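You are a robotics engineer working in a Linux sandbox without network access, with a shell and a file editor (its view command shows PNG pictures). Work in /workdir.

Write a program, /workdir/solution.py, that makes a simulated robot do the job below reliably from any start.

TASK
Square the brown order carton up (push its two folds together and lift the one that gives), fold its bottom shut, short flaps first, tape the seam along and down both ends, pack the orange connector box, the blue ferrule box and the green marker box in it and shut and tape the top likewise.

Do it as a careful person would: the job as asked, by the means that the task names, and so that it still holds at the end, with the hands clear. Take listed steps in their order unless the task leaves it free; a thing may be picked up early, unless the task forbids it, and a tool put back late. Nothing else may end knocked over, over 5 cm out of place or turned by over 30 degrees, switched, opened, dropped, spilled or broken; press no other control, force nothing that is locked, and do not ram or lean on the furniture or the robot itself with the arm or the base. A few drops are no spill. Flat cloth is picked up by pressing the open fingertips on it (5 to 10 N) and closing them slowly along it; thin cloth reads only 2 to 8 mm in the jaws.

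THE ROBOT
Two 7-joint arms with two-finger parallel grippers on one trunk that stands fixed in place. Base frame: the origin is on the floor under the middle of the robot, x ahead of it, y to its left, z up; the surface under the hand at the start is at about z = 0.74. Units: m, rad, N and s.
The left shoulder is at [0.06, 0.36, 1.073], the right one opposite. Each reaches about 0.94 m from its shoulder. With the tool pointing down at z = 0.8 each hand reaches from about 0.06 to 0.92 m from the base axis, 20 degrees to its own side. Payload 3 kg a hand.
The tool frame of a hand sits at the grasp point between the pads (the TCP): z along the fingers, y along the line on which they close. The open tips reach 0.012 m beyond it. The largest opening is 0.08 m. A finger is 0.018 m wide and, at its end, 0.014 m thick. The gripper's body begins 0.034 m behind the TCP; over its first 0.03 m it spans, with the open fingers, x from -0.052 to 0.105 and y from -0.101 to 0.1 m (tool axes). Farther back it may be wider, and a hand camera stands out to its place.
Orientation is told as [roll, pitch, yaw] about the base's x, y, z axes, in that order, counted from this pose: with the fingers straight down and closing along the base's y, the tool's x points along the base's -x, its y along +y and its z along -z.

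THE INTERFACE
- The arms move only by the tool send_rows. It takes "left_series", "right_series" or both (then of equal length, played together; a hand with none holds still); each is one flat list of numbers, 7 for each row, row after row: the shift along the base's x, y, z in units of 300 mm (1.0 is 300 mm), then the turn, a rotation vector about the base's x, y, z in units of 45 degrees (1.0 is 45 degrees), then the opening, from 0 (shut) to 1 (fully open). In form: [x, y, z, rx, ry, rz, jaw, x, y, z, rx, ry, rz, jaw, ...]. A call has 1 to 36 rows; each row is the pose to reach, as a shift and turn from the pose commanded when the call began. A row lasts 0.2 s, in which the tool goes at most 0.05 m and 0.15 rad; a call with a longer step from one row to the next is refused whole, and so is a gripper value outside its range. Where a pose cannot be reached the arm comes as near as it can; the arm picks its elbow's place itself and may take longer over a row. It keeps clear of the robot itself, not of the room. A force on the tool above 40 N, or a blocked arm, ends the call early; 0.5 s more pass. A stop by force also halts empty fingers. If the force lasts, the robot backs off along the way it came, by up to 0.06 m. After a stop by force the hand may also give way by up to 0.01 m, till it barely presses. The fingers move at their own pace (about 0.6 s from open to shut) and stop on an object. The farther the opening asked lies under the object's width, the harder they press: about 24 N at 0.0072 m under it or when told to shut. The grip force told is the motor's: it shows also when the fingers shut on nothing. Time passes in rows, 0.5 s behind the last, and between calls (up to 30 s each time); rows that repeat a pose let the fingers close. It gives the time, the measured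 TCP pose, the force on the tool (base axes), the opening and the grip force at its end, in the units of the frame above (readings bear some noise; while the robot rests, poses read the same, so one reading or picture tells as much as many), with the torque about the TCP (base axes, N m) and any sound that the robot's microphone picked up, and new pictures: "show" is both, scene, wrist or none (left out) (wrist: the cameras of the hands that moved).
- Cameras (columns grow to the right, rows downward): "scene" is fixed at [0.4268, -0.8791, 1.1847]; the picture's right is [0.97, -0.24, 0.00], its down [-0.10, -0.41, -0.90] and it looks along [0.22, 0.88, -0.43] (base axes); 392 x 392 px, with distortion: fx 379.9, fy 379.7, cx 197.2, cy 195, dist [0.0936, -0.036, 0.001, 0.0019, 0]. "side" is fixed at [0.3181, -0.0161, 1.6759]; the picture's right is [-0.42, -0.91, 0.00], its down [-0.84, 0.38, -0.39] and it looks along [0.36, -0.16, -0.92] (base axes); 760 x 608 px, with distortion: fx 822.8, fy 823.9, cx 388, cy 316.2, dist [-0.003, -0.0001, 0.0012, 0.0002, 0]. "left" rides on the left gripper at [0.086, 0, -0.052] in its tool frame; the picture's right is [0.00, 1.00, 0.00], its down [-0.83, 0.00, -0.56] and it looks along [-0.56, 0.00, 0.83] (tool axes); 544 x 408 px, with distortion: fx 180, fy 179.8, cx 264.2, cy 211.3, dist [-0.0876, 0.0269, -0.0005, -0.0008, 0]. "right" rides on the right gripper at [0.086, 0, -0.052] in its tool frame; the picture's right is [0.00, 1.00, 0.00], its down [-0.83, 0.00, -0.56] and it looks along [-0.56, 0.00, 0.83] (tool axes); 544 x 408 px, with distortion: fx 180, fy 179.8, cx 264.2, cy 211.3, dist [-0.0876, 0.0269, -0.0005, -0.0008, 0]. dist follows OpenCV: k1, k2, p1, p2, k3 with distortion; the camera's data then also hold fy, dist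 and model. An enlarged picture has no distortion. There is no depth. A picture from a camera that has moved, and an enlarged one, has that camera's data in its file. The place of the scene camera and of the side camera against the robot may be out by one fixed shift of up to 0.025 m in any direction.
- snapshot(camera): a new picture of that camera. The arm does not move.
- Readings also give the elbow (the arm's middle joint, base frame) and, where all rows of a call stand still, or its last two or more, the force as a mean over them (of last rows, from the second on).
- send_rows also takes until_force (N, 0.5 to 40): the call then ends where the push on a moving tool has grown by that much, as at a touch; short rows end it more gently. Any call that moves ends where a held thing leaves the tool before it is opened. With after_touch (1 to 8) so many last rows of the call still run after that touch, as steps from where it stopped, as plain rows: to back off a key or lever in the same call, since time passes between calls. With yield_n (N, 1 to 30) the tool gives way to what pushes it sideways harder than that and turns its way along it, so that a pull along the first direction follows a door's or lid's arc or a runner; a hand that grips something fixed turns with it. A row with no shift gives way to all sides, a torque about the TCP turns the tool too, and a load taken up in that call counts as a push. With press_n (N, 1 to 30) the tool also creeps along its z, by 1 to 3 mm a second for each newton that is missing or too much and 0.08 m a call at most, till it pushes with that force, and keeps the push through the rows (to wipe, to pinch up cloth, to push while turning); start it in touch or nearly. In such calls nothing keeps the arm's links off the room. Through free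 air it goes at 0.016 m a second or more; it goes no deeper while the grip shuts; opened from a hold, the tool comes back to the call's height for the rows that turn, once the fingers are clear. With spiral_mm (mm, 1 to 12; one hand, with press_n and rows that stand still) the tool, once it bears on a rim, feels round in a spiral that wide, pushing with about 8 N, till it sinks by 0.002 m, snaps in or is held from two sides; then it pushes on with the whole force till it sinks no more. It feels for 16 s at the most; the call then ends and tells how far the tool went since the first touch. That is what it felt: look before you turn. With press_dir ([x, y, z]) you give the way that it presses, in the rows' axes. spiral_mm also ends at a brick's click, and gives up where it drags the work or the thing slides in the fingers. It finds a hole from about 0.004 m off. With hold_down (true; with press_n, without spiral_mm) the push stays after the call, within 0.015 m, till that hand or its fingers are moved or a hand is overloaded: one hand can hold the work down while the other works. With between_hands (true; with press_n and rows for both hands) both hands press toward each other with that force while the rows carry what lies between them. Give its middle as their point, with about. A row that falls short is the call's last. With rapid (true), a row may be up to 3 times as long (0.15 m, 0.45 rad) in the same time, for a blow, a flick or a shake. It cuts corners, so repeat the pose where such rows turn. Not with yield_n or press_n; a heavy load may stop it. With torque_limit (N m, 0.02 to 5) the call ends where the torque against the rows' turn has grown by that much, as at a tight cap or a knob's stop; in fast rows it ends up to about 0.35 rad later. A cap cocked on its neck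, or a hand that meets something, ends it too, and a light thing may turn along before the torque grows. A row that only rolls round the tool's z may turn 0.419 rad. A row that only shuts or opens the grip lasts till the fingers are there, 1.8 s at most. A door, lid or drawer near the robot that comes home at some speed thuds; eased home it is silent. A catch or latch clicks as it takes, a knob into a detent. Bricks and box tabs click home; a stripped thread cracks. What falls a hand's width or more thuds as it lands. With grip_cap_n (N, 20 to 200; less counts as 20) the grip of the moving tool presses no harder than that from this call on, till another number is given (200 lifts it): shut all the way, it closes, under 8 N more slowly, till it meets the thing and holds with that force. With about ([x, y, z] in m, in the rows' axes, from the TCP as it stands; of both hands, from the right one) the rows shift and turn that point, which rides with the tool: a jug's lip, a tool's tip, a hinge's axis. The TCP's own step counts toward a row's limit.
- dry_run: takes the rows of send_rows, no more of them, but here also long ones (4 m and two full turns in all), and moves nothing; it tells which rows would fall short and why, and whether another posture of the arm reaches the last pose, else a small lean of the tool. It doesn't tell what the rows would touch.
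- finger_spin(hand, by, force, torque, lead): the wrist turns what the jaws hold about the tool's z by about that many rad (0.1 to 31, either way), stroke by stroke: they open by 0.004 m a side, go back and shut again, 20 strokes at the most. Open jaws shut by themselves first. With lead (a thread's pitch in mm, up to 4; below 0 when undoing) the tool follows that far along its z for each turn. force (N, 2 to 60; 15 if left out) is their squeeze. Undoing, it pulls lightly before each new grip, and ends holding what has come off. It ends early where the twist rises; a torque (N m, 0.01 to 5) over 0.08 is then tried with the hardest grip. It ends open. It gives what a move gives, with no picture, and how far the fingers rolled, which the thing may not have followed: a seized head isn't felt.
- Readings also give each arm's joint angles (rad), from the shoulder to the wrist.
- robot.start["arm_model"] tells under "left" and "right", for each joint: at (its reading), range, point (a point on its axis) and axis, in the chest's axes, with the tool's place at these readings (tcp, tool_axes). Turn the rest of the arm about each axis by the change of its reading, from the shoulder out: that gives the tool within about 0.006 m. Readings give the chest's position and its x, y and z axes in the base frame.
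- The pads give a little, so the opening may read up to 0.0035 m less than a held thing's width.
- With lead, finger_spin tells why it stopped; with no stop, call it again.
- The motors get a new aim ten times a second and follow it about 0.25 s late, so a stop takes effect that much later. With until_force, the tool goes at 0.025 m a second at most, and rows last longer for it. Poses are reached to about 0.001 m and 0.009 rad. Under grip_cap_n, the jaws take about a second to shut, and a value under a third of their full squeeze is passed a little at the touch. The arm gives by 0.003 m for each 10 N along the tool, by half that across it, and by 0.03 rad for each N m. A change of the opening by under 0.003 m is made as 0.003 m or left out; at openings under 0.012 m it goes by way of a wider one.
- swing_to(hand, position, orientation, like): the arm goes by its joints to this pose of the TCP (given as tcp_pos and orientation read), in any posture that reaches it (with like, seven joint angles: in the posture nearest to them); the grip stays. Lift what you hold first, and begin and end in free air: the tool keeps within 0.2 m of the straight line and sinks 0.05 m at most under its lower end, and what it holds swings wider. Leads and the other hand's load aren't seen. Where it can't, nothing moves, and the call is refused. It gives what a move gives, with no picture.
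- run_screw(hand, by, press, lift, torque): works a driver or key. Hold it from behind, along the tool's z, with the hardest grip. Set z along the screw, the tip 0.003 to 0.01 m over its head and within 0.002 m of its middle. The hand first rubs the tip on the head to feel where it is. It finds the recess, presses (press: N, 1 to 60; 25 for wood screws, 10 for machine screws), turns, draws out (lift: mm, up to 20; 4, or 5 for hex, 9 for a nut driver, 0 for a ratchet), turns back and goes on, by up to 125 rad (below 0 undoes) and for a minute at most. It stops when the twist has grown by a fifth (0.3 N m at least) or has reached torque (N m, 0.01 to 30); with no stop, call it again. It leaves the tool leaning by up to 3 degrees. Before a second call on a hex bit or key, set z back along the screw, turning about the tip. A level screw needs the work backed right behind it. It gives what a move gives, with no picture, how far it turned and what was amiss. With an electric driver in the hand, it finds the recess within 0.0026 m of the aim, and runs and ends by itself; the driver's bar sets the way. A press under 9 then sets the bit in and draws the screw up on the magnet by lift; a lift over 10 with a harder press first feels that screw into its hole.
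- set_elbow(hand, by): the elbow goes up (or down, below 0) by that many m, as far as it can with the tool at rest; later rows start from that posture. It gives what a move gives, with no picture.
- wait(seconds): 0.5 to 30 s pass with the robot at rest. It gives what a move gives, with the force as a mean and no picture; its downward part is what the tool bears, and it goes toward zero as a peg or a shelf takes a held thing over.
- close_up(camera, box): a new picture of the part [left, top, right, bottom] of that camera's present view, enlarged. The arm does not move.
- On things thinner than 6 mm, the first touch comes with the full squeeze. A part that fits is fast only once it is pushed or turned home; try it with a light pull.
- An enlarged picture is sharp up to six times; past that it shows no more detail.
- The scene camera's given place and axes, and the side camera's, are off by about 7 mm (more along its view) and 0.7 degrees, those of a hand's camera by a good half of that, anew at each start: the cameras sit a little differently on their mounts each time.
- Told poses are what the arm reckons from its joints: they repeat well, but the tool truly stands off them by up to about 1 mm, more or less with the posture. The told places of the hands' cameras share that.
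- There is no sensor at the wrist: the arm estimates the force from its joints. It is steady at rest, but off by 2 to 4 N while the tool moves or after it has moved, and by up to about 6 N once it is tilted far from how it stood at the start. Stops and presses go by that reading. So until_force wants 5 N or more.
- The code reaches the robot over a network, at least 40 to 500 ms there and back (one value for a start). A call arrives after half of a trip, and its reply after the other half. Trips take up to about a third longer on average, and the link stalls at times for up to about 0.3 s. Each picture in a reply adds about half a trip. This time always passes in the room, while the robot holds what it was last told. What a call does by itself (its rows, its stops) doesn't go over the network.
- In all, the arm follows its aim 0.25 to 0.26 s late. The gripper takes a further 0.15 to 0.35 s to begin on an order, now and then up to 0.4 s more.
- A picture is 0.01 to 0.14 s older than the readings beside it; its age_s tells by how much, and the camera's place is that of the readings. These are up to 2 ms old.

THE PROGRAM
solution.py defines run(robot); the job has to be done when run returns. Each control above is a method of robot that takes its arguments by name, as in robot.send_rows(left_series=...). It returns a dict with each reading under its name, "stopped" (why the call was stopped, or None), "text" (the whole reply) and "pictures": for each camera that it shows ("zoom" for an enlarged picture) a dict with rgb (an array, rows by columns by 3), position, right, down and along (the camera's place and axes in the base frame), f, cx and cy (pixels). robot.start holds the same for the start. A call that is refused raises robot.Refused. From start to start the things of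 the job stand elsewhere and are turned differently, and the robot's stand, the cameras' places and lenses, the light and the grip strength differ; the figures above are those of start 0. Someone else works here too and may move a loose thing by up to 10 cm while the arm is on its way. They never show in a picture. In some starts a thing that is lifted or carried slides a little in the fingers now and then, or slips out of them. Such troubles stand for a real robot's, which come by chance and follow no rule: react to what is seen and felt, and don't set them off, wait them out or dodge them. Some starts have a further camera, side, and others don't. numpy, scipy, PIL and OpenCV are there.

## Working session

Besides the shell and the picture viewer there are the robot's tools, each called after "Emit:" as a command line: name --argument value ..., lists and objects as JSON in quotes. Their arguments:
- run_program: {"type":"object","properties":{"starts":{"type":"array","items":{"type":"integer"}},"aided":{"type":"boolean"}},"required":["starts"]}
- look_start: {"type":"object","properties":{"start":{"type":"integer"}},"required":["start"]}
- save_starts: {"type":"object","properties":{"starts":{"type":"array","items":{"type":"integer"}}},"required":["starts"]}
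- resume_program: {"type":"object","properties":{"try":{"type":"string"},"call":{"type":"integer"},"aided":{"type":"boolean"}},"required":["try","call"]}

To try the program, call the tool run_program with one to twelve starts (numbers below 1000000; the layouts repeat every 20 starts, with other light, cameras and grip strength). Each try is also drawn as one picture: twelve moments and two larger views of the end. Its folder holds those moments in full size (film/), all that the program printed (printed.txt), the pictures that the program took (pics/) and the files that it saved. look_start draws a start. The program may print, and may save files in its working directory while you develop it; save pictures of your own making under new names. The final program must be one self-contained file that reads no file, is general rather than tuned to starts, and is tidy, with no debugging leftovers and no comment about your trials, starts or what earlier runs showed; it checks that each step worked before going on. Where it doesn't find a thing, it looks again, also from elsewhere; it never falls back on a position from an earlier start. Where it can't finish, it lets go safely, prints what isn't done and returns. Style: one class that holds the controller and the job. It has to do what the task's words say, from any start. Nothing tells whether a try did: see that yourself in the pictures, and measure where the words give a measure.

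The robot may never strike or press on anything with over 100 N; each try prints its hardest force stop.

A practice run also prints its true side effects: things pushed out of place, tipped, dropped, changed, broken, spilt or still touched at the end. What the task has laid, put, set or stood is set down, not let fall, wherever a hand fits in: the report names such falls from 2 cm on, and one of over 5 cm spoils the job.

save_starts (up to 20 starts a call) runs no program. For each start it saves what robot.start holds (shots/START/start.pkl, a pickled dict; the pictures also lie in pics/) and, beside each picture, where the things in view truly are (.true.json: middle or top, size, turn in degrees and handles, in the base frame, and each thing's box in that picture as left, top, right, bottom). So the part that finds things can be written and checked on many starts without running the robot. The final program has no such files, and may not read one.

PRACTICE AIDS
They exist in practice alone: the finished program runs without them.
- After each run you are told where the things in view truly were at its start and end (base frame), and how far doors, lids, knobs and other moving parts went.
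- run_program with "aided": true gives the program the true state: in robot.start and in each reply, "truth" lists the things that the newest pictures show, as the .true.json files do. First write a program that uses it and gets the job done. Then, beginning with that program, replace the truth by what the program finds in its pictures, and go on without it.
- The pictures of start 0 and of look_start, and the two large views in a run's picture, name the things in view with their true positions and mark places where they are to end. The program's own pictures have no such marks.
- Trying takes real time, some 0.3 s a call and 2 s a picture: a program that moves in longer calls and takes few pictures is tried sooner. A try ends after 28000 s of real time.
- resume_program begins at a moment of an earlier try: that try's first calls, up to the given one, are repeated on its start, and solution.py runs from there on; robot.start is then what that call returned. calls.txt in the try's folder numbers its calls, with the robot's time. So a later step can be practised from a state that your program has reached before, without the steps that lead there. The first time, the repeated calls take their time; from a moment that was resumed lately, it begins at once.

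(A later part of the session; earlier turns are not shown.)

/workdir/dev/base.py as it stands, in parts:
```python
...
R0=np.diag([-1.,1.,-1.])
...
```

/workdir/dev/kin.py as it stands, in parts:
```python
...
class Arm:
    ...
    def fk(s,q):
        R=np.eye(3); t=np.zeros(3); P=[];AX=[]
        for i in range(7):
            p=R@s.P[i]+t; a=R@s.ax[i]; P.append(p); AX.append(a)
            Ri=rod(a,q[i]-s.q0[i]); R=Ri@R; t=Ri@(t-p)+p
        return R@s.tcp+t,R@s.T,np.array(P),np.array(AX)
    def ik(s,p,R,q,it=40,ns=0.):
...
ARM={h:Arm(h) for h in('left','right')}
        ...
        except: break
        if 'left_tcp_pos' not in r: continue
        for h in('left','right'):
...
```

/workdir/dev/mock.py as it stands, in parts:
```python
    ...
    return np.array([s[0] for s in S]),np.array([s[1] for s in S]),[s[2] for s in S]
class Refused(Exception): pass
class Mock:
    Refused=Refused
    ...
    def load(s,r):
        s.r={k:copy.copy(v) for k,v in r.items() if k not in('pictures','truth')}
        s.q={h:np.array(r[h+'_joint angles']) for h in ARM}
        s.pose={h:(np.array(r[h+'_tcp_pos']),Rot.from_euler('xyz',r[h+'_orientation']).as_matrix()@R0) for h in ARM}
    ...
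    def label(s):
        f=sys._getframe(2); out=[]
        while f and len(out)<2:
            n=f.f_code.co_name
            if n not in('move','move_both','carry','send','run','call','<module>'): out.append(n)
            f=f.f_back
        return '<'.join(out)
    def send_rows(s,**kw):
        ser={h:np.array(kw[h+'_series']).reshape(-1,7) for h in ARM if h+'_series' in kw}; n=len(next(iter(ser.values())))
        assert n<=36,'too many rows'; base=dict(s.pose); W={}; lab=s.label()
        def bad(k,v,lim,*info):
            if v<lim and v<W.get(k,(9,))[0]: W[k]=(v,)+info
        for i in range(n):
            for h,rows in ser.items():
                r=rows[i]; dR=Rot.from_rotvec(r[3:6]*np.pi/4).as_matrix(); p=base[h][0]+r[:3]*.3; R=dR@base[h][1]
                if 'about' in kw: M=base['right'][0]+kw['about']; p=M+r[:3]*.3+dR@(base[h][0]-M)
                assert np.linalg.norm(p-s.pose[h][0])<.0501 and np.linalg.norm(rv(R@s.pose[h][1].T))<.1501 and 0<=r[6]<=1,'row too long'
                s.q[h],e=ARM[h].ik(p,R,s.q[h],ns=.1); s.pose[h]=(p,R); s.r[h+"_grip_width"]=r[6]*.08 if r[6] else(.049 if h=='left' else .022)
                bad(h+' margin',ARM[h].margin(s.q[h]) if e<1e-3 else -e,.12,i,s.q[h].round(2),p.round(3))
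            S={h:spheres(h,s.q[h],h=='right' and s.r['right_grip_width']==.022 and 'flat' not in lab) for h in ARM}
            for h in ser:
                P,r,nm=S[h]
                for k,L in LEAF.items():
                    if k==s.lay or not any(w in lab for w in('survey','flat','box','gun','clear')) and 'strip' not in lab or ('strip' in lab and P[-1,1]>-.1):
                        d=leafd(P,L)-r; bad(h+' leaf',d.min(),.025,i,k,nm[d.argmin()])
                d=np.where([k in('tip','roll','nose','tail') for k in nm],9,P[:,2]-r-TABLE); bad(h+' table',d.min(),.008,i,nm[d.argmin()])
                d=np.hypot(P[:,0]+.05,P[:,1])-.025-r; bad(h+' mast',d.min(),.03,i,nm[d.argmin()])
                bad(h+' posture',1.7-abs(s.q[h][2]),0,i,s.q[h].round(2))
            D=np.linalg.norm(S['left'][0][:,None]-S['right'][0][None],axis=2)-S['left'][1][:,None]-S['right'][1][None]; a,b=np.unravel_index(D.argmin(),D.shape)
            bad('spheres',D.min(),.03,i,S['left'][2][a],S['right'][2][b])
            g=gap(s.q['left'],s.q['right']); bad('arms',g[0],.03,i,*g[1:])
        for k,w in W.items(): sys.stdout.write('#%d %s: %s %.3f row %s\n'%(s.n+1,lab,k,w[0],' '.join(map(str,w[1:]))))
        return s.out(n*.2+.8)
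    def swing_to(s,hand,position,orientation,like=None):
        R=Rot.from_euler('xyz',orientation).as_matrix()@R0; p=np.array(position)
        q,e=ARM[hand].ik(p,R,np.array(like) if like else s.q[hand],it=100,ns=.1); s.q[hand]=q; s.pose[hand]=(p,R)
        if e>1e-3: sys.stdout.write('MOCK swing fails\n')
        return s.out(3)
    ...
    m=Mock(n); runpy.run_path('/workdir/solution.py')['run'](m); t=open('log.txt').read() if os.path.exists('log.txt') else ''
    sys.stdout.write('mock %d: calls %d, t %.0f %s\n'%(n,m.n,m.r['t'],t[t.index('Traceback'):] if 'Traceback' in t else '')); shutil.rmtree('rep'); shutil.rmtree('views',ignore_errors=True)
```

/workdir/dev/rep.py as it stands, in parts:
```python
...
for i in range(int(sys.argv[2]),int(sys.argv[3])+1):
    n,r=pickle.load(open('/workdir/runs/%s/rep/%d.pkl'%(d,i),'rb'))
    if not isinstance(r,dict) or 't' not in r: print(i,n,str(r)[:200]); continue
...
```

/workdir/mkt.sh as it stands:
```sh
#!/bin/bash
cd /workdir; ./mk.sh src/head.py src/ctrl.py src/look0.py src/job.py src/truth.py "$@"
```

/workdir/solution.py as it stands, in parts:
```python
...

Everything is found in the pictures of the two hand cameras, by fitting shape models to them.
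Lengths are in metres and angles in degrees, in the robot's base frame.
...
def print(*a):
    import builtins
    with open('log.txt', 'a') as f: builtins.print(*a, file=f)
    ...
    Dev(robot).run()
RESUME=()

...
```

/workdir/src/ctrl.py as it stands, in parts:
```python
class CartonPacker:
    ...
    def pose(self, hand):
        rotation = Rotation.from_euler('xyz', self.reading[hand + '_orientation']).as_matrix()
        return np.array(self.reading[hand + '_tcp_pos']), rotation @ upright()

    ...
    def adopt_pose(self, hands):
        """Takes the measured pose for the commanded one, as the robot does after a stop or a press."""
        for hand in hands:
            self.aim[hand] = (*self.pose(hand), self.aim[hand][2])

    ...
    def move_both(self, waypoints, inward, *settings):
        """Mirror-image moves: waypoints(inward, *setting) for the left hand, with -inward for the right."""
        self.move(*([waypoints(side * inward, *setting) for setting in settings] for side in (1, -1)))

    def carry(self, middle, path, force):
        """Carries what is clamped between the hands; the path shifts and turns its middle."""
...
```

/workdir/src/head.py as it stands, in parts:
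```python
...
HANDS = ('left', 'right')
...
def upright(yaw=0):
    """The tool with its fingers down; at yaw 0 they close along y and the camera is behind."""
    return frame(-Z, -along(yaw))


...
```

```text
#100 lay_strip<tape_half: right posture -0.377 row 0 [ 2.44 -1.61 -2.08  2.85 -0.73 -0.42  0.62]
#101 lay_strip<tape_half: right posture -0.395 row 9 [ 1.62 -1.14 -2.1   3.01 -1.73 -0.04  1.68]
#101 lay_strip<tape_half: right margin -0.172 row 9 [ 1.62 -1.14 -2.1   3.01 -1.73 -0.04  1.68] [ 0.294 -0.245  1.001]
#107 turn_over: left margin 0.005 row 11 [ 1.36 -1.08 -1.79  3.03 -0.27 -0.41  0.89] [0.463 0.291 0.946]
#107 turn_over: right posture -0.250 row 13 [ 2.18 -1.49 -1.95  2.4  -0.63 -0.03  1.09]
#107 turn_over: left posture -0.429 row 16 [ 1.38 -1.61 -2.13  2.72 -0.41  0.18  0.62]
#107 turn_over: right margin 0.008 row 15 [ 2.16 -1.72 -1.93  2.26 -0.31  0.27  0.68] [ 0.534 -0.02   0.861]
#108 roll<turn_over: right margin 0.050 row 0 [ 2.3  -1.68 -1.9   2.26 -0.18  0.16  0.63] [0.524 0.028 0.876]
#108 roll<turn_over: left posture -0.386 row 0 [ 1.5  -1.6  -2.09  2.74 -0.36  0.06  0.64]
#108 roll<turn_over: right posture -0.326 row 15 [ 2.51 -1.28 -2.03  2.03  0.51  0.69  1.72]
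#108 roll<turn_over: right leaf 0.020 row 15 17 l7
#109 turn_over: left posture -0.466 row 23 [ 1.29 -1.71 -2.17  2.79 -0.4   0.14 -0.08]
#109 turn_over: right leaf 0.015 row 5 17 l7
#109 turn_over: right posture -0.351 row 5 [ 2.49 -1.25 -2.05  2.03  0.53  0.73  1.69]
#109 turn_over: right margin 0.003 row 26 [ 2.22 -1.72 -1.88  2.29  0.38  0.19 -0.71] [0.518 0.008 0.87 ]
#109 turn_over: left margin 0.001 row 30 [ 1.41 -1.73 -2.1   2.76  0.12  0.07 -0.66] [0.475 0.211 0.87 ]
#110 roll<turn_over: left margin 0.015 row 0 [ 1.41 -1.71 -2.06  2.78  0.13  0.06 -0.64] [0.475 0.211 0.885]
#110 roll<turn_over: right margin 0.027 row 0 [ 2.27 -1.7  -1.83  2.28  0.51  0.16 -0.79] [0.514 0.026 0.885]
#110 roll<turn_over: left posture -0.361 row 0 [ 1.41 -1.71 -2.06  2.78  0.13  0.06 -0.64]
#110 roll<turn_over: right posture -0.443 row 15 [ 2.64 -1.2  -2.14  1.99  0.86  0.59  0.67]
#110 roll<turn_over: right leaf 0.003 row 15 17 body
#111 turn_over: left posture -0.397 row 6 [ 1.73 -1.14 -2.1   2.51  0.74  0.52  0.54]
#111 turn_over: right leaf -0.008 row 6 17 body
#111 turn_over: right posture -0.482 row 11 [ 2.55 -0.57 -2.18  1.93  0.52  1.2   1.69]
#112 overlook<find_carton: right posture -0.463 row 0 [ 2.56 -0.55 -2.16  1.93  0.45  1.22  1.65]
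#115 spread_top<pack: right posture -0.345 row 15 [ 2.83 -0.76 -2.05  2.01 -0.67  0.72 -0.66]
#115 spread_top<pack: right margin 0.033 row 15 [ 2.83 -0.76 -2.05  2.01 -0.67  0.72 -0.66] [0.511 0.067 0.908]
#115 spread_top<pack: left posture -0.143 row 30 [ 1.8  -0.64 -1.84  2.64 -0.93  0.44 -0.6 ]
#116 spread_top<pack: right posture -0.054 row 0 [ 2.62 -0.81 -1.75  1.99 -0.73  0.94 -0.62]
#117 spread_top<pack: right posture -0.226 row 7 [ 2.83 -0.41 -1.93  2.18 -0.74  0.67  0.74]
#117 spread_top<pack: right margin 0.018 row 28 [ 2.84 -1.07 -1.77  2.31 -1.58  1.15  1.81] [0.333 0.085 0.852]
#117 spread_top<pack: left posture -0.211 row 28 [ 2.56 -1.22 -1.91  1.57 -0.96  1.38 -2.13]
#123 pack: left posture -0.454 row 10 [ 2.6  -0.93 -2.15  1.2  -0.75  1.37 -1.2 ]
#124 pick_box<pack: left posture -0.522 row 2 [ 2.6  -1.09 -2.22  1.29 -0.87  1.18 -1.14]
#126 pick_box<pack: left posture -0.666 row 2 [ 2.77 -1.14 -2.37  1.22 -1.09  1.23 -1.  ]
#126 pick_box<pack: left margin 0.093 row 5 [ 2.77 -1.23 -2.35  1.18 -1.15  1.22 -0.98] [0.8   0.325 0.77 ]
#127 pack: left posture -0.606 row 0 [ 2.74 -1.2  -2.31  1.2  -1.16  1.25 -0.98]
#128 pack: left posture -0.381 row 0 [ 2.67 -0.89 -2.08  2.19 -1.69  1.23  0.37]
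#130 pick_box<pack: left posture -0.102 row 2 [ 2.03 -1.12 -1.8   2.01 -1.23  1.19 -0.8 ]
#132 pick_box<pack: left posture -0.344 row 6 [ 2.28 -1.12 -2.04  1.93 -1.45  1.24 -0.61]
#133 pack: left posture -0.302 row 0 [ 2.26 -1.08 -2.    1.95 -1.41  1.26 -0.63]
#134 pack: left posture -0.241 row 0 [ 2.56 -1.14 -1.94  2.03 -0.91  1.43 -0.26]
#136 pick_box<pack: left posture -0.128 row 2 [ 2.22 -1.23 -1.83  1.68 -1.25  1.29 -0.9 ]
#138 pick_box<pack: left posture -0.336 row 5 [ 2.43 -1.25 -2.04  1.61 -1.46  1.33 -0.75]
#139 pack: left posture -0.304 row 0 [ 2.41 -1.21 -2.    1.63 -1.43  1.35 -0.76]
#140 pack: left posture -0.208 row 0 [ 2.53 -1.08 -1.91  2.12 -1.29  1.35 -0.01]
#144 fold_top: left posture -0.324 row 8 [ 2.76 -1.19 -2.02  1.17 -0.7   1.64  0.82]
#144 fold_top: left margin 0.078 row 6 [ 2.78 -1.12 -2.01  1.11 -0.65  1.73  0.81] [0.706 0.164 0.958]
#144 fold_top: right margin 0.002 row 34 [ 2.86 -1.27 -1.8   2.13 -1.89  1.26  1.73] [0.434 0.106 0.834]
#144 fold_top: right posture -0.103 row 34 [ 2.86 -1.27 -1.8   2.13 -1.89  1.26  1.73]
#145 fold_top: right margin 0.024 row 0 [ 2.84 -1.27 -1.75  2.14 -1.86  1.29  1.71] [0.435 0.106 0.856]
#145 fold_top: left posture -0.160 row 0 [ 2.44 -1.18 -1.86  1.84 -0.83  1.38  1.11]
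#145 fold_top: right posture -0.052 row 0 [ 2.84 -1.27 -1.75  2.14 -1.86  1.29  1.71]
#149 fold_top: right margin 0.089 row 12 [ 2.1  -1.64 -1.6   2.19 -1.19  1.04 -0.75] [ 0.543 -0.083  0.932]
#149 fold_top: right posture -0.123 row 22 [ 2.18 -1.45 -1.82  2.19 -1.09  0.75 -0.86]
#149 fold_top: left posture -0.007 row 22 [ 2.12 -1.17 -1.71  2.36 -1.37  1.2  -0.08]
#150 fold_top: right posture -0.196 row 23 [ 2.61 -1.3  -1.9   2.05 -1.03  0.53 -0.64]
#151 fold_top: left posture -0.199 row 13 [ 1.45 -1.45 -1.9   2.63 -1.38  0.69 -0.66]
#152 press_long_flaps<fold_top: left posture -0.232 row 3 [ 1.91 -1.25 -1.93  2.5  -1.44  0.42 -0.31]
#152 press_long_flaps<fold_top: right posture -0.228 row 2 [ 2.64 -1.31 -1.93  2.02 -1.05  0.51 -0.64]
#158 hold_flaps<tape_half: left posture -0.078 row 9 [ 2.44 -1.33 -1.78  1.73 -0.95  1.51 -2.01]
#161 take_gun<take_gun: right posture -0.232 row 6 [ 1.2  -1.13 -1.93  2.59 -1.62  1.01  0.6 ]
#163 lay_strip<tape_half: right posture -0.151 row 0 [ 1.15 -1.1  -1.85  2.62 -1.55  1.03  0.57]
#163 lay_strip<tape_half: right margin 0.116 row 17 [ 1.92 -1.61 -1.59  2.62 -0.1   0.39  1.21] [ 0.436 -0.045  1.072]
#163 lay_strip<tape_half: spheres 0.008 row 23 body nose
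#164 lay_strip<tape_half: spheres 0.005 row 5 wr- tip
#164 lay_strip<tape_half: arms 0.012 row 5 wrist body
#165 lay_strip<tape_half: right margin 0.026 row 35 [ 2.36 -1.7  -1.87  2.86 -0.19 -0.31  0.48] [0.254 0.07  0.985]
#165 lay_strip<tape_half: right posture -0.174 row 35 [ 2.36 -1.7  -1.87  2.86 -0.19 -0.31  0.48]
#166 lay_strip<tape_half: right margin 0.001 row 13 [ 2.4  -1.73 -2.17  2.85 -0.65 -0.38  0.31] [0.217 0.062 0.928]
#166 lay_strip<tape_half: right posture -0.492 row 14 [ 2.41 -1.73 -2.19  2.84 -0.7  -0.39  0.31]
#167 lay_strip<tape_half: right margin 0.000 row 4 [ 2.44 -1.73 -2.28  2.76 -0.94 -0.39  0.49] [0.217 0.062 0.903]
#167 lay_strip<tape_half: right posture -0.678 row 11 [ 2.53 -1.73 -2.38  2.62 -1.3  -0.44  0.79]
#167 lay_strip<tape_half: right table -0.032 row 11 wr-
#168 lay_strip<tape_half: right margin 0.006 row 4 [ 2.37 -1.72 -2.06  2.66 -0.93 -0.19  1.32] [0.292 0.078 0.954]
#168 lay_strip<tape_half: right table -0.013 row 0 wr-
#168 lay_strip<tape_half: right posture -0.622 row 0 [ 2.49 -1.72 -2.32  2.65 -1.23 -0.39  0.89]
#169 lay_strip<tape_half: right margin -0.019 row 5 [ 1.33 -1.71 -2.15  3.04 -0.71  0.57  0.85] [ 0.265 -0.112  0.99 ]
#169 lay_strip<tape_half: right posture -0.512 row 4 [ 1.57 -1.71 -2.21  3.04 -0.9   0.3   1.  ]
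#170 tape_half<tape: left posture -0.053 row 0 [ 2.44 -1.3  -1.75  1.73 -0.92  1.53 -2.01]
#175 shift<tape: right posture -0.226 row 19 [ 2.51 -1.36 -1.93  2.06 -1.2   0.66 -0.61]
#175 shift<tape: left posture -0.316 row 19 [ 1.85 -1.06 -2.02  2.55 -1.33  0.37 -0.44]
#176 shift<tape: left posture -0.292 row 0 [ 1.83 -1.06 -1.99  2.56 -1.31  0.38 -0.45]
#176 shift<tape: right posture -0.348 row 5 [ 2.6  -1.03 -2.05  2.24 -1.77  0.38  0.61]
#176 shift<tape: right margin 0.021 row 15 [ 2.84 -1.35 -1.78  2.24 -2.09  1.38  1.84] [0.407 0.1   0.826]
#177 shift<tape: right margin 0.022 row 0 [ 2.84 -1.36 -1.78  2.24 -2.1   1.39  1.84] [0.408 0.1   0.825]
#177 shift<tape: left posture -0.212 row 5 [ 2.61 -1.35 -1.91  1.43 -0.82  1.58 -2.18]
#177 shift<tape: right posture -0.085 row 1 [ 2.84 -1.37 -1.79  2.24 -2.1   1.39  1.84]
#177 shift<tape: left leaf 0.025 row 5 13 cam
#178 overlook<find_carton: left posture -0.091 row 0 [ 2.58 -1.2  -1.79  1.35 -0.69  1.74 -2.05]
#182 shift<tape: left posture -0.344 row 19 [ 1.81 -0.93 -2.04  2.61 -1.14  0.28 -0.63]
#182 shift<tape: right posture -0.159 row 19 [ 2.4  -1.48 -1.86  2.08 -1.31  0.79 -0.62]
#183 shift<tape: left posture -0.314 row 0 [ 1.79 -0.93 -2.01  2.62 -1.12  0.29 -0.64]
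#183 shift<tape: right posture -0.253 row 4 [ 2.4  -1.22 -1.95  2.29 -1.67  0.5   0.22]
#183 shift<tape: right margin 0.017 row 12 [ 2.84 -1.27 -1.77  2.31 -2.03  1.37  1.91] [0.378 0.094 0.837]
#184 shift<tape: right margin 0.020 row 5 [ 2.84 -1.38 -1.76  2.4  -2.11  1.5   1.96] [0.338 0.085 0.823]
#184 shift<tape: left posture -0.240 row 5 [ 2.69 -1.36 -1.94  1.27 -0.81  1.64 -2.25]
#184 shift<tape: right posture -0.079 row 1 [ 2.84 -1.35 -1.78  2.31 -2.1   1.42  1.9 ]
#184 shift<tape: left leaf 0.021 row 5 13 cam
#184 shift<tape: left margin 0.072 row 8 [ 2.79 -1.25 -1.87  1.01 -0.73  1.89 -2.28] [0.692 0.161 0.953]
#185 overlook<find_carton: right margin 0.109 row 0 [ 2.75 -1.31 -1.41  2.47 -1.8   1.64  1.9 ] [0.315 0.073 0.956]
#185 overlook<find_carton: left posture -0.135 row 0 [ 2.68 -1.22 -1.83  1.17 -0.69  1.8  -2.12]
#190 hold_flaps<tape_half: left posture -0.010 row 19 [ 2.37 -1.06 -1.71  1.77 -0.68  1.52 -1.94]
#191 hold_flaps<tape_half: left posture -0.165 row 9 [ 2.47 -1.21 -1.87  1.75 -0.84  1.43 -2.06]
#194 take_gun<take_gun: right posture -0.174 row 6 [ 1.09 -1.41 -1.87  2.6  -1.75  1.28  0.57]
#196 lay_strip<tape_half: right posture -0.105 row 0 [ 1.07 -1.38 -1.8   2.62 -1.68  1.29  0.56]
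#196 lay_strip<tape_half: right margin 0.049 row 17 [ 1.92 -1.68 -1.61  2.61 -0.26  0.4   1.32] [ 0.436 -0.045  1.072]
#196 lay_strip<tape_half: spheres 0.006 row 23 wr- roll
#197 lay_strip<tape_half: right margin 0.075 row 0 [ 2.49 -1.65 -1.62  2.22 -0.14  0.21  1.23] [0.487 0.119 1.043]
#197 lay_strip<tape_half: spheres 0.000 row 5 wr- tip
#197 lay_strip<tape_half: arms 0.012 row 5 wrist body
#198 lay_strip<tape_half: right margin 0.055 row 35 [ 2.37 -1.67 -1.91  2.85 -0.35 -0.32  0.61] [0.254 0.07  0.985]
#198 lay_strip<tape_half: right posture -0.211 row 35 [ 2.37 -1.67 -1.91  2.85 -0.35 -0.32  0.61]
#199 lay_strip<tape_half: right margin 0.025 row 14 [ 2.43 -1.7  -2.21  2.83 -0.78 -0.4   0.39] [0.215 0.061 0.924]
#199 lay_strip<tape_half: right posture -0.505 row 14 [ 2.43 -1.7  -2.21  2.83 -0.78 -0.4   0.39]
#200 lay_strip<tape_half: right margin 0.001 row 3 [ 2.43 -1.73 -2.26  2.78 -0.89 -0.38  0.45] [0.217 0.062 0.908]
#200 lay_strip<tape_half: right posture -0.678 row 11 [ 2.53 -1.73 -2.38  2.62 -1.3  -0.44  0.79]
#200 lay_strip<tape_half: right table -0.032 row 11 wr-
#201 lay_strip<tape_half: right margin 0.006 row 4 [ 2.37 -1.72 -2.06  2.66 -0.93 -0.19  1.32] [0.292 0.078 0.954]
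#201 lay_strip<tape_half: right table -0.013 row 0 wr-
#201 lay_strip<tape_half: right posture -0.622 row 0 [ 2.49 -1.72 -2.32  2.65 -1.23 -0.39  0.89]
#202 lay_strip<tape_half: right margin -0.019 row 5 [ 1.33 -1.71 -2.15  3.04 -0.71  0.57  0.85] [ 0.265 -0.112  0.99 ]
#202 lay_strip<tape_half: right posture -0.512 row 4 [ 1.57 -1.71 -2.21  3.04 -0.9   0.3   1.  ]
#203 tape_half<tape: left posture -0.136 row 0 [ 2.46 -1.19 -1.84  1.75 -0.82  1.45 -2.06]
mock 17: calls 207, t 553 
real	0m7.977s
user	0m7.677s
sys	0m0.222s
```

```bash
cd /workdir; cat > dev/cap.py <<'E'
import pickle,os,sys,shutil
run_=sys.argv[1]; src=open('/workdir/runs/%s/solution.py'%run_).read().split('RESUME=(')[0]
out=[]
class Fake:
    Refused=Exception
    def __init__(s): s.i=0; s.start=s.ld(); s.prev=s.start
    def ld(s): return pickle.load(open('/workdir/runs/%s/rep/%d.pkl'%(run_,s.i),'rb'))[1]
    def __getattr__(s,name):
        def call(**kw):
            s.i+=1; r=s.ld()
            if 'left_tcp_pos' in r:
                k=lambda r:{a:b for a,b in r.items() if a not in('pictures','truth')}
                out.append((s.i,name,kw,k(s.prev),k(r))); s.prev=r
            return r
        return call
shutil.rmtree('/tmp/cap',ignore_errors=True); os.makedirs('/tmp/cap'); os.chdir('/tmp/cap')
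g={}; exec(src,g)
try: g['run'](Fake())
except Exception as e: print('end',repr(e)[:80])
pickle.dump(out,open('/workdir/dev/cap_%s.pkl'%run_,'wb')); print(len(out))
E
python dev/cap.py 038_start38
cat > dev/ikfit.py <<'E'
import warnings; warnings.simplefilter("ignore")
from kin import *
D=pickle.load(open('/workdir/dev/cap_038_start38.pkl','rb'))
for i,name,kw,a,b in D:
    if name!='send_rows' or 'about' in kw or b['stopped']: continue
    for h in ARM:
        if h+'_series' not in kw: continue
        q=np.array(a[h+'_joint angles']); q1=np.array(b[h+'_joint angles']); q0=q.copy()
        p0=np.array(a[h+'_tcp_pos']); Ra=Rot.from_euler('xyz',a[h+'_orientation']).as_matrix()@R0
        for r in np.array(kw[h+'_series']).reshape(-1,7): q,e=ARM[h].ik(p0+r[:3]*.3,Rot.from_rotvec(r[3:6]*np.pi/4).as_matrix()@Ra,q,ns=.1)
        if np.abs(q1-q0).max()>.7: print(i,h[0],len(kw[h+'_series'])//7,q1.round(2),'err',(q-q1).round(2) if np.abs(q-q1).max()>.1 else '-','elb %.2f'%b[h+'_elbow'][2])
E
python dev/ikfit.py | tr -s ' ' | cut -c1-130
```

```text
end RuntimeError('stop')
127
1 l 14 [ 0.24 0.52 0.22 2.05 -0.2 0.59 -1.27] err - elb 1.31
5 l 9 [ 0.31 0.24 0.14 2.48 -0.09 0.42 -0.62] err - elb 1.36
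8 l 15 [-0.07 0.64 0.14 1.79 -0.13 0.72 -1.43] err - elb 1.28
9 l 11 [ 0.27 0.09 0.44 2.76 -0.12 0.3 -1.19] err - elb 1.38
13 l 12 [ 0.55 0.75 0.27 1.62 -0.26 0.8 -0.65] err - elb 1.25
13 r 12 [-0.1 0.28 -0.02 2.44 0.01 0.42 -1.7 ] err - elb 1.35
16 l 24 [ 0.23 0.45 0.18 2.47 -0.33 0.24 -0.86] err - elb 1.32
26 l 13 [-0.89 0.84 0.89 2.58 -0.17 0.06 -1.57] err - elb 1.24
26 r 13 [ 0.52 0.23 0.2 2.17 -0.32 0.97 -0.64] err - elb 1.36
28 l 7 [-1.92 0.43 1.68 2.64 -0.14 0.64 -1.67] err - elb 1.36
33 l 12 [-2.19 0.32 2.45 2.57 -0.28 0.84 0.48] err [-0.16 -0.04 0.16 -0. 0.09 -0.01 -0.07] elb 1.39
33 r 12 [ 0.2 -0.2 0.19 2.52 0.05 0.81 0.35] err - elb 1.40
34 l 12 [-1.6 1.3 1.4 2.78 0.83 -0.01 -0.26] err - elb 1.14
34 r 12 [ 0.22 0.14 -0.1 2.69 2. 1.1 -0.63] err - elb 1.37
43 l 9 [-1.88 0.28 1.81 2.53 0.78 0.9 0.96] err - elb 1.38
45 l 15 [-1.96 0.32 2.15 2.59 -0.1 0.68 0.31] err - elb 1.39
45 r 15 [ 0.39 -0.03 0.07 2.43 0.31 0.69 0.2 ] err - elb 1.39
53 l 17 [ 0.23 -0.06 0.21 2.38 0.01 0.82 0.42] err - elb 1.39
56 l 15 [ 0.63 -0.1 -0.43 2.51 0.96 0.83 -2.08] err - elb 1.40
56 r 15 [ 1.06 0.05 -0.55 2.37 1.15 0.69 -1.96] err - elb 1.39
61 r 13 [ 0.42 -0.3 -0.27 2.44 -0.1 0.99 0.21] err - elb 1.40
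62 l 16 [ 0.56 -0.22 0.13 2.67 -0.62 0.43 -1.92] err - elb 1.40
67 r 9 [-0.12 0.55 -0.38 2.27 1.33 0.41 -1.99] err - elb 1.30
71 r 36 [ 0.61 0.56 -0.56 1.51 1.58 1.51 1.34] err - elb 1.30
95 l 19 [ 0.91 -0.04 -0.67 2.49 1.12 0.84 -2.19] err - elb 1.39
98 r 36 [ 1.09 -0.37 -0.1 2.6 2.25 0.52 0.15] err - elb 1.40
99 r 19 [ 0.99 -0.38 0.16 2.77 2.84 0.66 -0.69] err - elb 1.40
104 r 5 [ 1.13 -0.42 -0.17 2.55 1.88 0.51 0.78] err - elb 1.39
105 l 10 [ 0.38 -0.35 -0.23 2.35 -0.09 1.12 -0.58] err - elb 1.40
106 r 35 [ 1.86 -0.49 -2.52 2.44 -0.1 0.14 -0.96] err - elb 1.32
108 r 15 [ 2.03 0.76 -2.1 2.31 0.65 1.33 -0.39] err - elb 1.33
111 l 6 [ 0.3 -0.25 -0.1 2.47 -0.04 0.92 0.22] err - elb 1.40
112 l 16 [ 0.35 0.47 -0.39 2.44 1.72 1.54 -0.51] err - elb 1.32
112 r 16 [ 1.24 0.71 -0.88 2.42 2.28 1.69 -0.3 ] err - elb 1.28
117 l 19 [ 0.24 0.5 -0.3 2.48 1.79 1.68 -1.36] err - elb 1.31
117 r 19 [ 1.18 0.7 -0.79 2.47 2.41 1.81 -1.13] err - elb 1.28
121 r 6 [ 1.28 0.02 -1.05 2.44 1.23 0.93 0.9 ] err - elb 1.39
126 r 8 [-0.55 0.78 1.24 2.18 -0.89 0.69 -0.29] err - elb 1.28
130 l 15 [ 0.24 0.26 0. 1.87 0.05 1.28 -3.5 ] err - elb 1.36
130 r 15 [-1.51 0.46 2.27 2.6 -0.78 0.82 1.36] err - elb 1.38
131 l 6 [ 0.47 0.47 0.01 1.81 0.12 1.1 -2.77] err - elb 1.32
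131 r 6 [-1.39 -0.35 2.32 2.28 0.08 0.47 0.96] err - elb 1.35
134 l 13 [ 0.33 0.21 -0.24 1.99 0.07 0.94 -1.52] err - elb 1.36
134 r 13 [-1.85 0.87 2.13 2.52 -0.74 1.28 0.75] err - elb 1.31
139 l 19 [ 1.18 0.54 -0.63 2.23 -0.86 0.3 -0.09] err - elb 1.31
144 l 14 [ 0.78 0.17 -0.61 2.08 0.13 0.92 -1.47] err - elb 1.37
159 l 18 [ 1.48 0.58 -0.84 2.2 0.28 0.73 -1.18] err - elb 1.31
166 l 14 [ 0.54 1.24 -0.59 0.44 0.6 1.73 -1.35] err [-0.03 -0.13 0.36 0.38 -0.33 -0.29 0.02] elb 1.11
167 l 36 [ 0.9 0.76 -0.52 1.66 0.51 1.09 -1.48] err [-0.37 0.86 -0.98 -1.54 1.05 0.83 0.25] elb 1.25
167 r 36 [-1.08 -0.35 2.16 2.37 0.19 0.5 -0.53] err [ 1.07 0.75 -1.12 -0.06 -1.06 0.22 0.73] elb 1.35
```

```bash
cd /workdir; grep -B1 swing runs/038_start38/calls.txt | head -12; python - <<'E'
import re
s=open('dev/mock.py').read()
s=s.replace("bad(h+' posture',1.7-abs(s.q[h][2]),0,i,s.q[h].round(2))","bad(h+' elbow',ARM[h].fk(s.q[h])[2][3][2]-1,.17,i,s.q[h].round(1))")
s=s.replace("for k,w in W.items(): sys.stdout.write('#%d %s: %s %.3f row %s\\n'%(s.n+1,lab,k,w[0],' '.join(map(str,w[1:]))))",
"""for k,w in W.items():
            key=(lab.split('<')[0],k)
            if w[0]<ALL.get(key,(9,))[0]: ALL[key]=(w[0],'L%d #%d row %s'%(s.lay,s.n+1,' '.join(map(str,w[1:]))))
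        if os.environ.get('V') and os.environ['V'] in lab: sys.stdout.write('#%d %s %s\\n'%(s.n+1,lab,' '.join(h[0]+str(s.q[h].round(1)) for h in ser)))""")
s=s.replace("class Refused","ALL={}\nclass Refused").replace("s.q[h].round(2),p.round(3)","s.q[h].round(1),p.round(2)")
s=s.replace("q,e=ARM[hand].ik(p,R,np.array(like) if like else s.q[hand],it=100,ns=.1); s.q[hand]=q; s.pose[hand]=(p,R)",
"""q,e=ARM[hand].ik(p,R,np.array(like) if like else s.q[hand],it=100,ns=0)
        for _ in range(15 if like else 0): q,e=ARM[hand].ik(p,R,q+.4*(np.array(like)-q))
        s.swings=getattr(s,'swings',0)+1; q0=s.q[hand]; s.q[hand]=q; s.pose[hand]=(p,R)
        if os.environ.get('V') and os.environ['V'] in s.label(): sys.stdout.write('#%d swing %s %s %s\\n'%(s.n+1,hand,q0.round(1),q.round(1)))""")
s=s.replace("'mock %d: calls %d, t %.0f %s\\n'%(n,m.n,m.r['t'],","'mock %d: calls %d, t %.0f swings %d %s\\n'%(n,m.n,m.r['t'],getattr(m,'swings',0),")
s+="for k,v in ALL.items(): sys.stdout.write(' '.join(('%s %s %.3f %s'%(*k,*v)).split())+'\\n')\n"
open('dev/mock.py','w').write(s)

s=open('src/ctrl.py').read()
s+='''
    def swing(self, hand, position, rotation, posture):
        """Goes to a pose in free air by the joints, ending near the given posture."""
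        self.reading = self.robot.swing_to(
            hand=hand, position=[float(number) for number in position], like=list(posture),
            orientation=[float(number) for number in Rotation.from_matrix(rotation @ upright().T).as_euler('xyz')])
        self.adopt_pose([hand])
        if self.reading['stopped']:
            raise RuntimeError(self.reading['stopped'])

    def untwist(self, *hands):
        """Straight moves slowly wind the upper arm round; this brings the elbow back over the arm."""
        for hand in hands:
            joints = self.reading[hand + '_joint angles']
            if abs(joints[2]) > 0.6:
                self.swing(hand, *self.aim[hand][:2], (joints[0] + joints[2], 0, 0, 2.3, 0, 0.9, joints[6]))
'''
open('src/ctrl.py','w').write(s)
s=open('src/look0.py').read()
s=s.replace("""for side in (1, -1)))
        return [self""","""for side in (1, -1)))
        self.untwist(*HANDS)
        return [self""")
s=s.replace("""for side in (1, -1)))
        self.fit_flat""","""for side in (1, -1)))
        self.untwist(*HANDS)
        self.fit_flat""")
open('src/look0.py','w').write(s)
E
./mkt.sh; python dev/mock.py 17 | cut -c1-150
```

```text
50 98.8 s send_rows
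51 103.9 s swing_to
--
123 264.5 s send_rows
124 268.6 s swing_to
125 274.0 s swing_to
mock 17: calls 224, t 604 swings 17 
park_box left elbow 0.161 L17 #10 row 13 [ 0.2 1.1 -0.3 1.3 0.3 0.9 -1.7]
pick_box left margin 0.014 L17 #15 row 8 [ 0.9 -0.3 -0.6 3. -0.5 0.4 0.1] [0.33 0.22 0.87]
park_box left margin 0.016 L17 #18 row 1 [ 1.2 -0. -0.8 3. -0.1 0.1 -0.1] [0.33 0.22 0.82]
find_flat_carton right margin 0.103 L17 #19 row 9 [ 0.3 -0.5 -0.4 2.9 -0.3 0.7 -1.4] [ 0.38 -0.37 0.94]
lay_flat_carton right margin 0.027 L17 #22 row 2 [ 0.4 -0.2 -0.4 3. -0.2 0.3 -1.3] [ 0.37 -0.35 0.84]
square_up left table -0.002 L17 #29 row 24 cam
overlook left mast 0.013 L17 #32 row 10 fore
fold_bottom arms 0.027 L17 #42 row 29 body body
shift right margin -0.036 L17 #90 row 8 [ 2.2 0.3 -1. 2. 2.7 -0.6 -1.8] [0.31 0.08 1.03]
shift left elbow 0.141 L17 #48 row 5 [ 2.7 -1.3 -1.9 1.3 -0.8 1.7 -2.2]
shift left margin 0.001 L17 #90 row 8 [ 2.9 -1.2 -1.8 0.8 -0.7 2.1 -2.3] [0.69 0.16 1.03]
shift right mast -0.008 L17 #48 row 8 fore
overlook right margin -0.122 L17 #92 row 0 [-0.3 0.1 1.1 2.1 2.7 -0.6 -2.1] [ 0.45 -0.05 1.1 ]
overlook right mast -0.004 L17 #49 row 0 fore
lay_strip right margin -0.012 L17 #110 row 5 [-0.1 -0.6 0.3 3. 1.6 1.7 -0.2] [ 0.26 -0.11 1.07]
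lay_strip spheres -0.051 L17 #67 row 23 wr- body
lay_strip arms -0.021 L17 #68 row 5 fore fing
turn_over left elbow 0.027 L17 #119 row 30 [ 1.5 -1.6 -2. 2.7 0.8 0.1 -1.1]
turn_over left margin 0.067 L17 #117 row 11 [ 1.4 -1.4 -1.5 3. 0.8 -0.5 -0.1] [0.46 0.29 0.95]
roll left elbow 0.034 L17 #120 row 0 [ 1.5 -1.6 -1.9 2.7 0.8 0.1 -1.1]
roll right leaf 0.003 L17 #120 row 15 17 body
turn_over right leaf -0.008 L17 #121 row 6 17 body
spread_top spheres -0.002 L17 #126 row 15 wr- wr+
spread_top arms 0.018 L17 #128 row 10 fore wrist
pick_box left elbow 0.160 L17 #137 row 6 [ 0.3 1.1 -0.2 1.2 -0.1 0.9 -1.3]
fold_top right margin 0.014 L17 #162 row 23 [ 2.8 -0.8 -2.1 2.1 -0. 0.3 -1.3] [0.51 0.08 0.88]
press_long_flaps right margin 0.010 L17 #164 row 0 [ 2.9 -0.8 -2.1 2.1 -0. 0.3 -1.3] [0.51 0.09 0.87]
shift spheres -0.014 L17 #190 row 8 fore wr+
shift arms 0.027 L17 #190 row 8 fore fore
shift left leaf 0.021 L17 #199 row 5 13 cam
overlook spheres -0.006 L17 #191 row 0 fore wr+
overlook arms 0.026 L17 #191 row 0 fore fore
```

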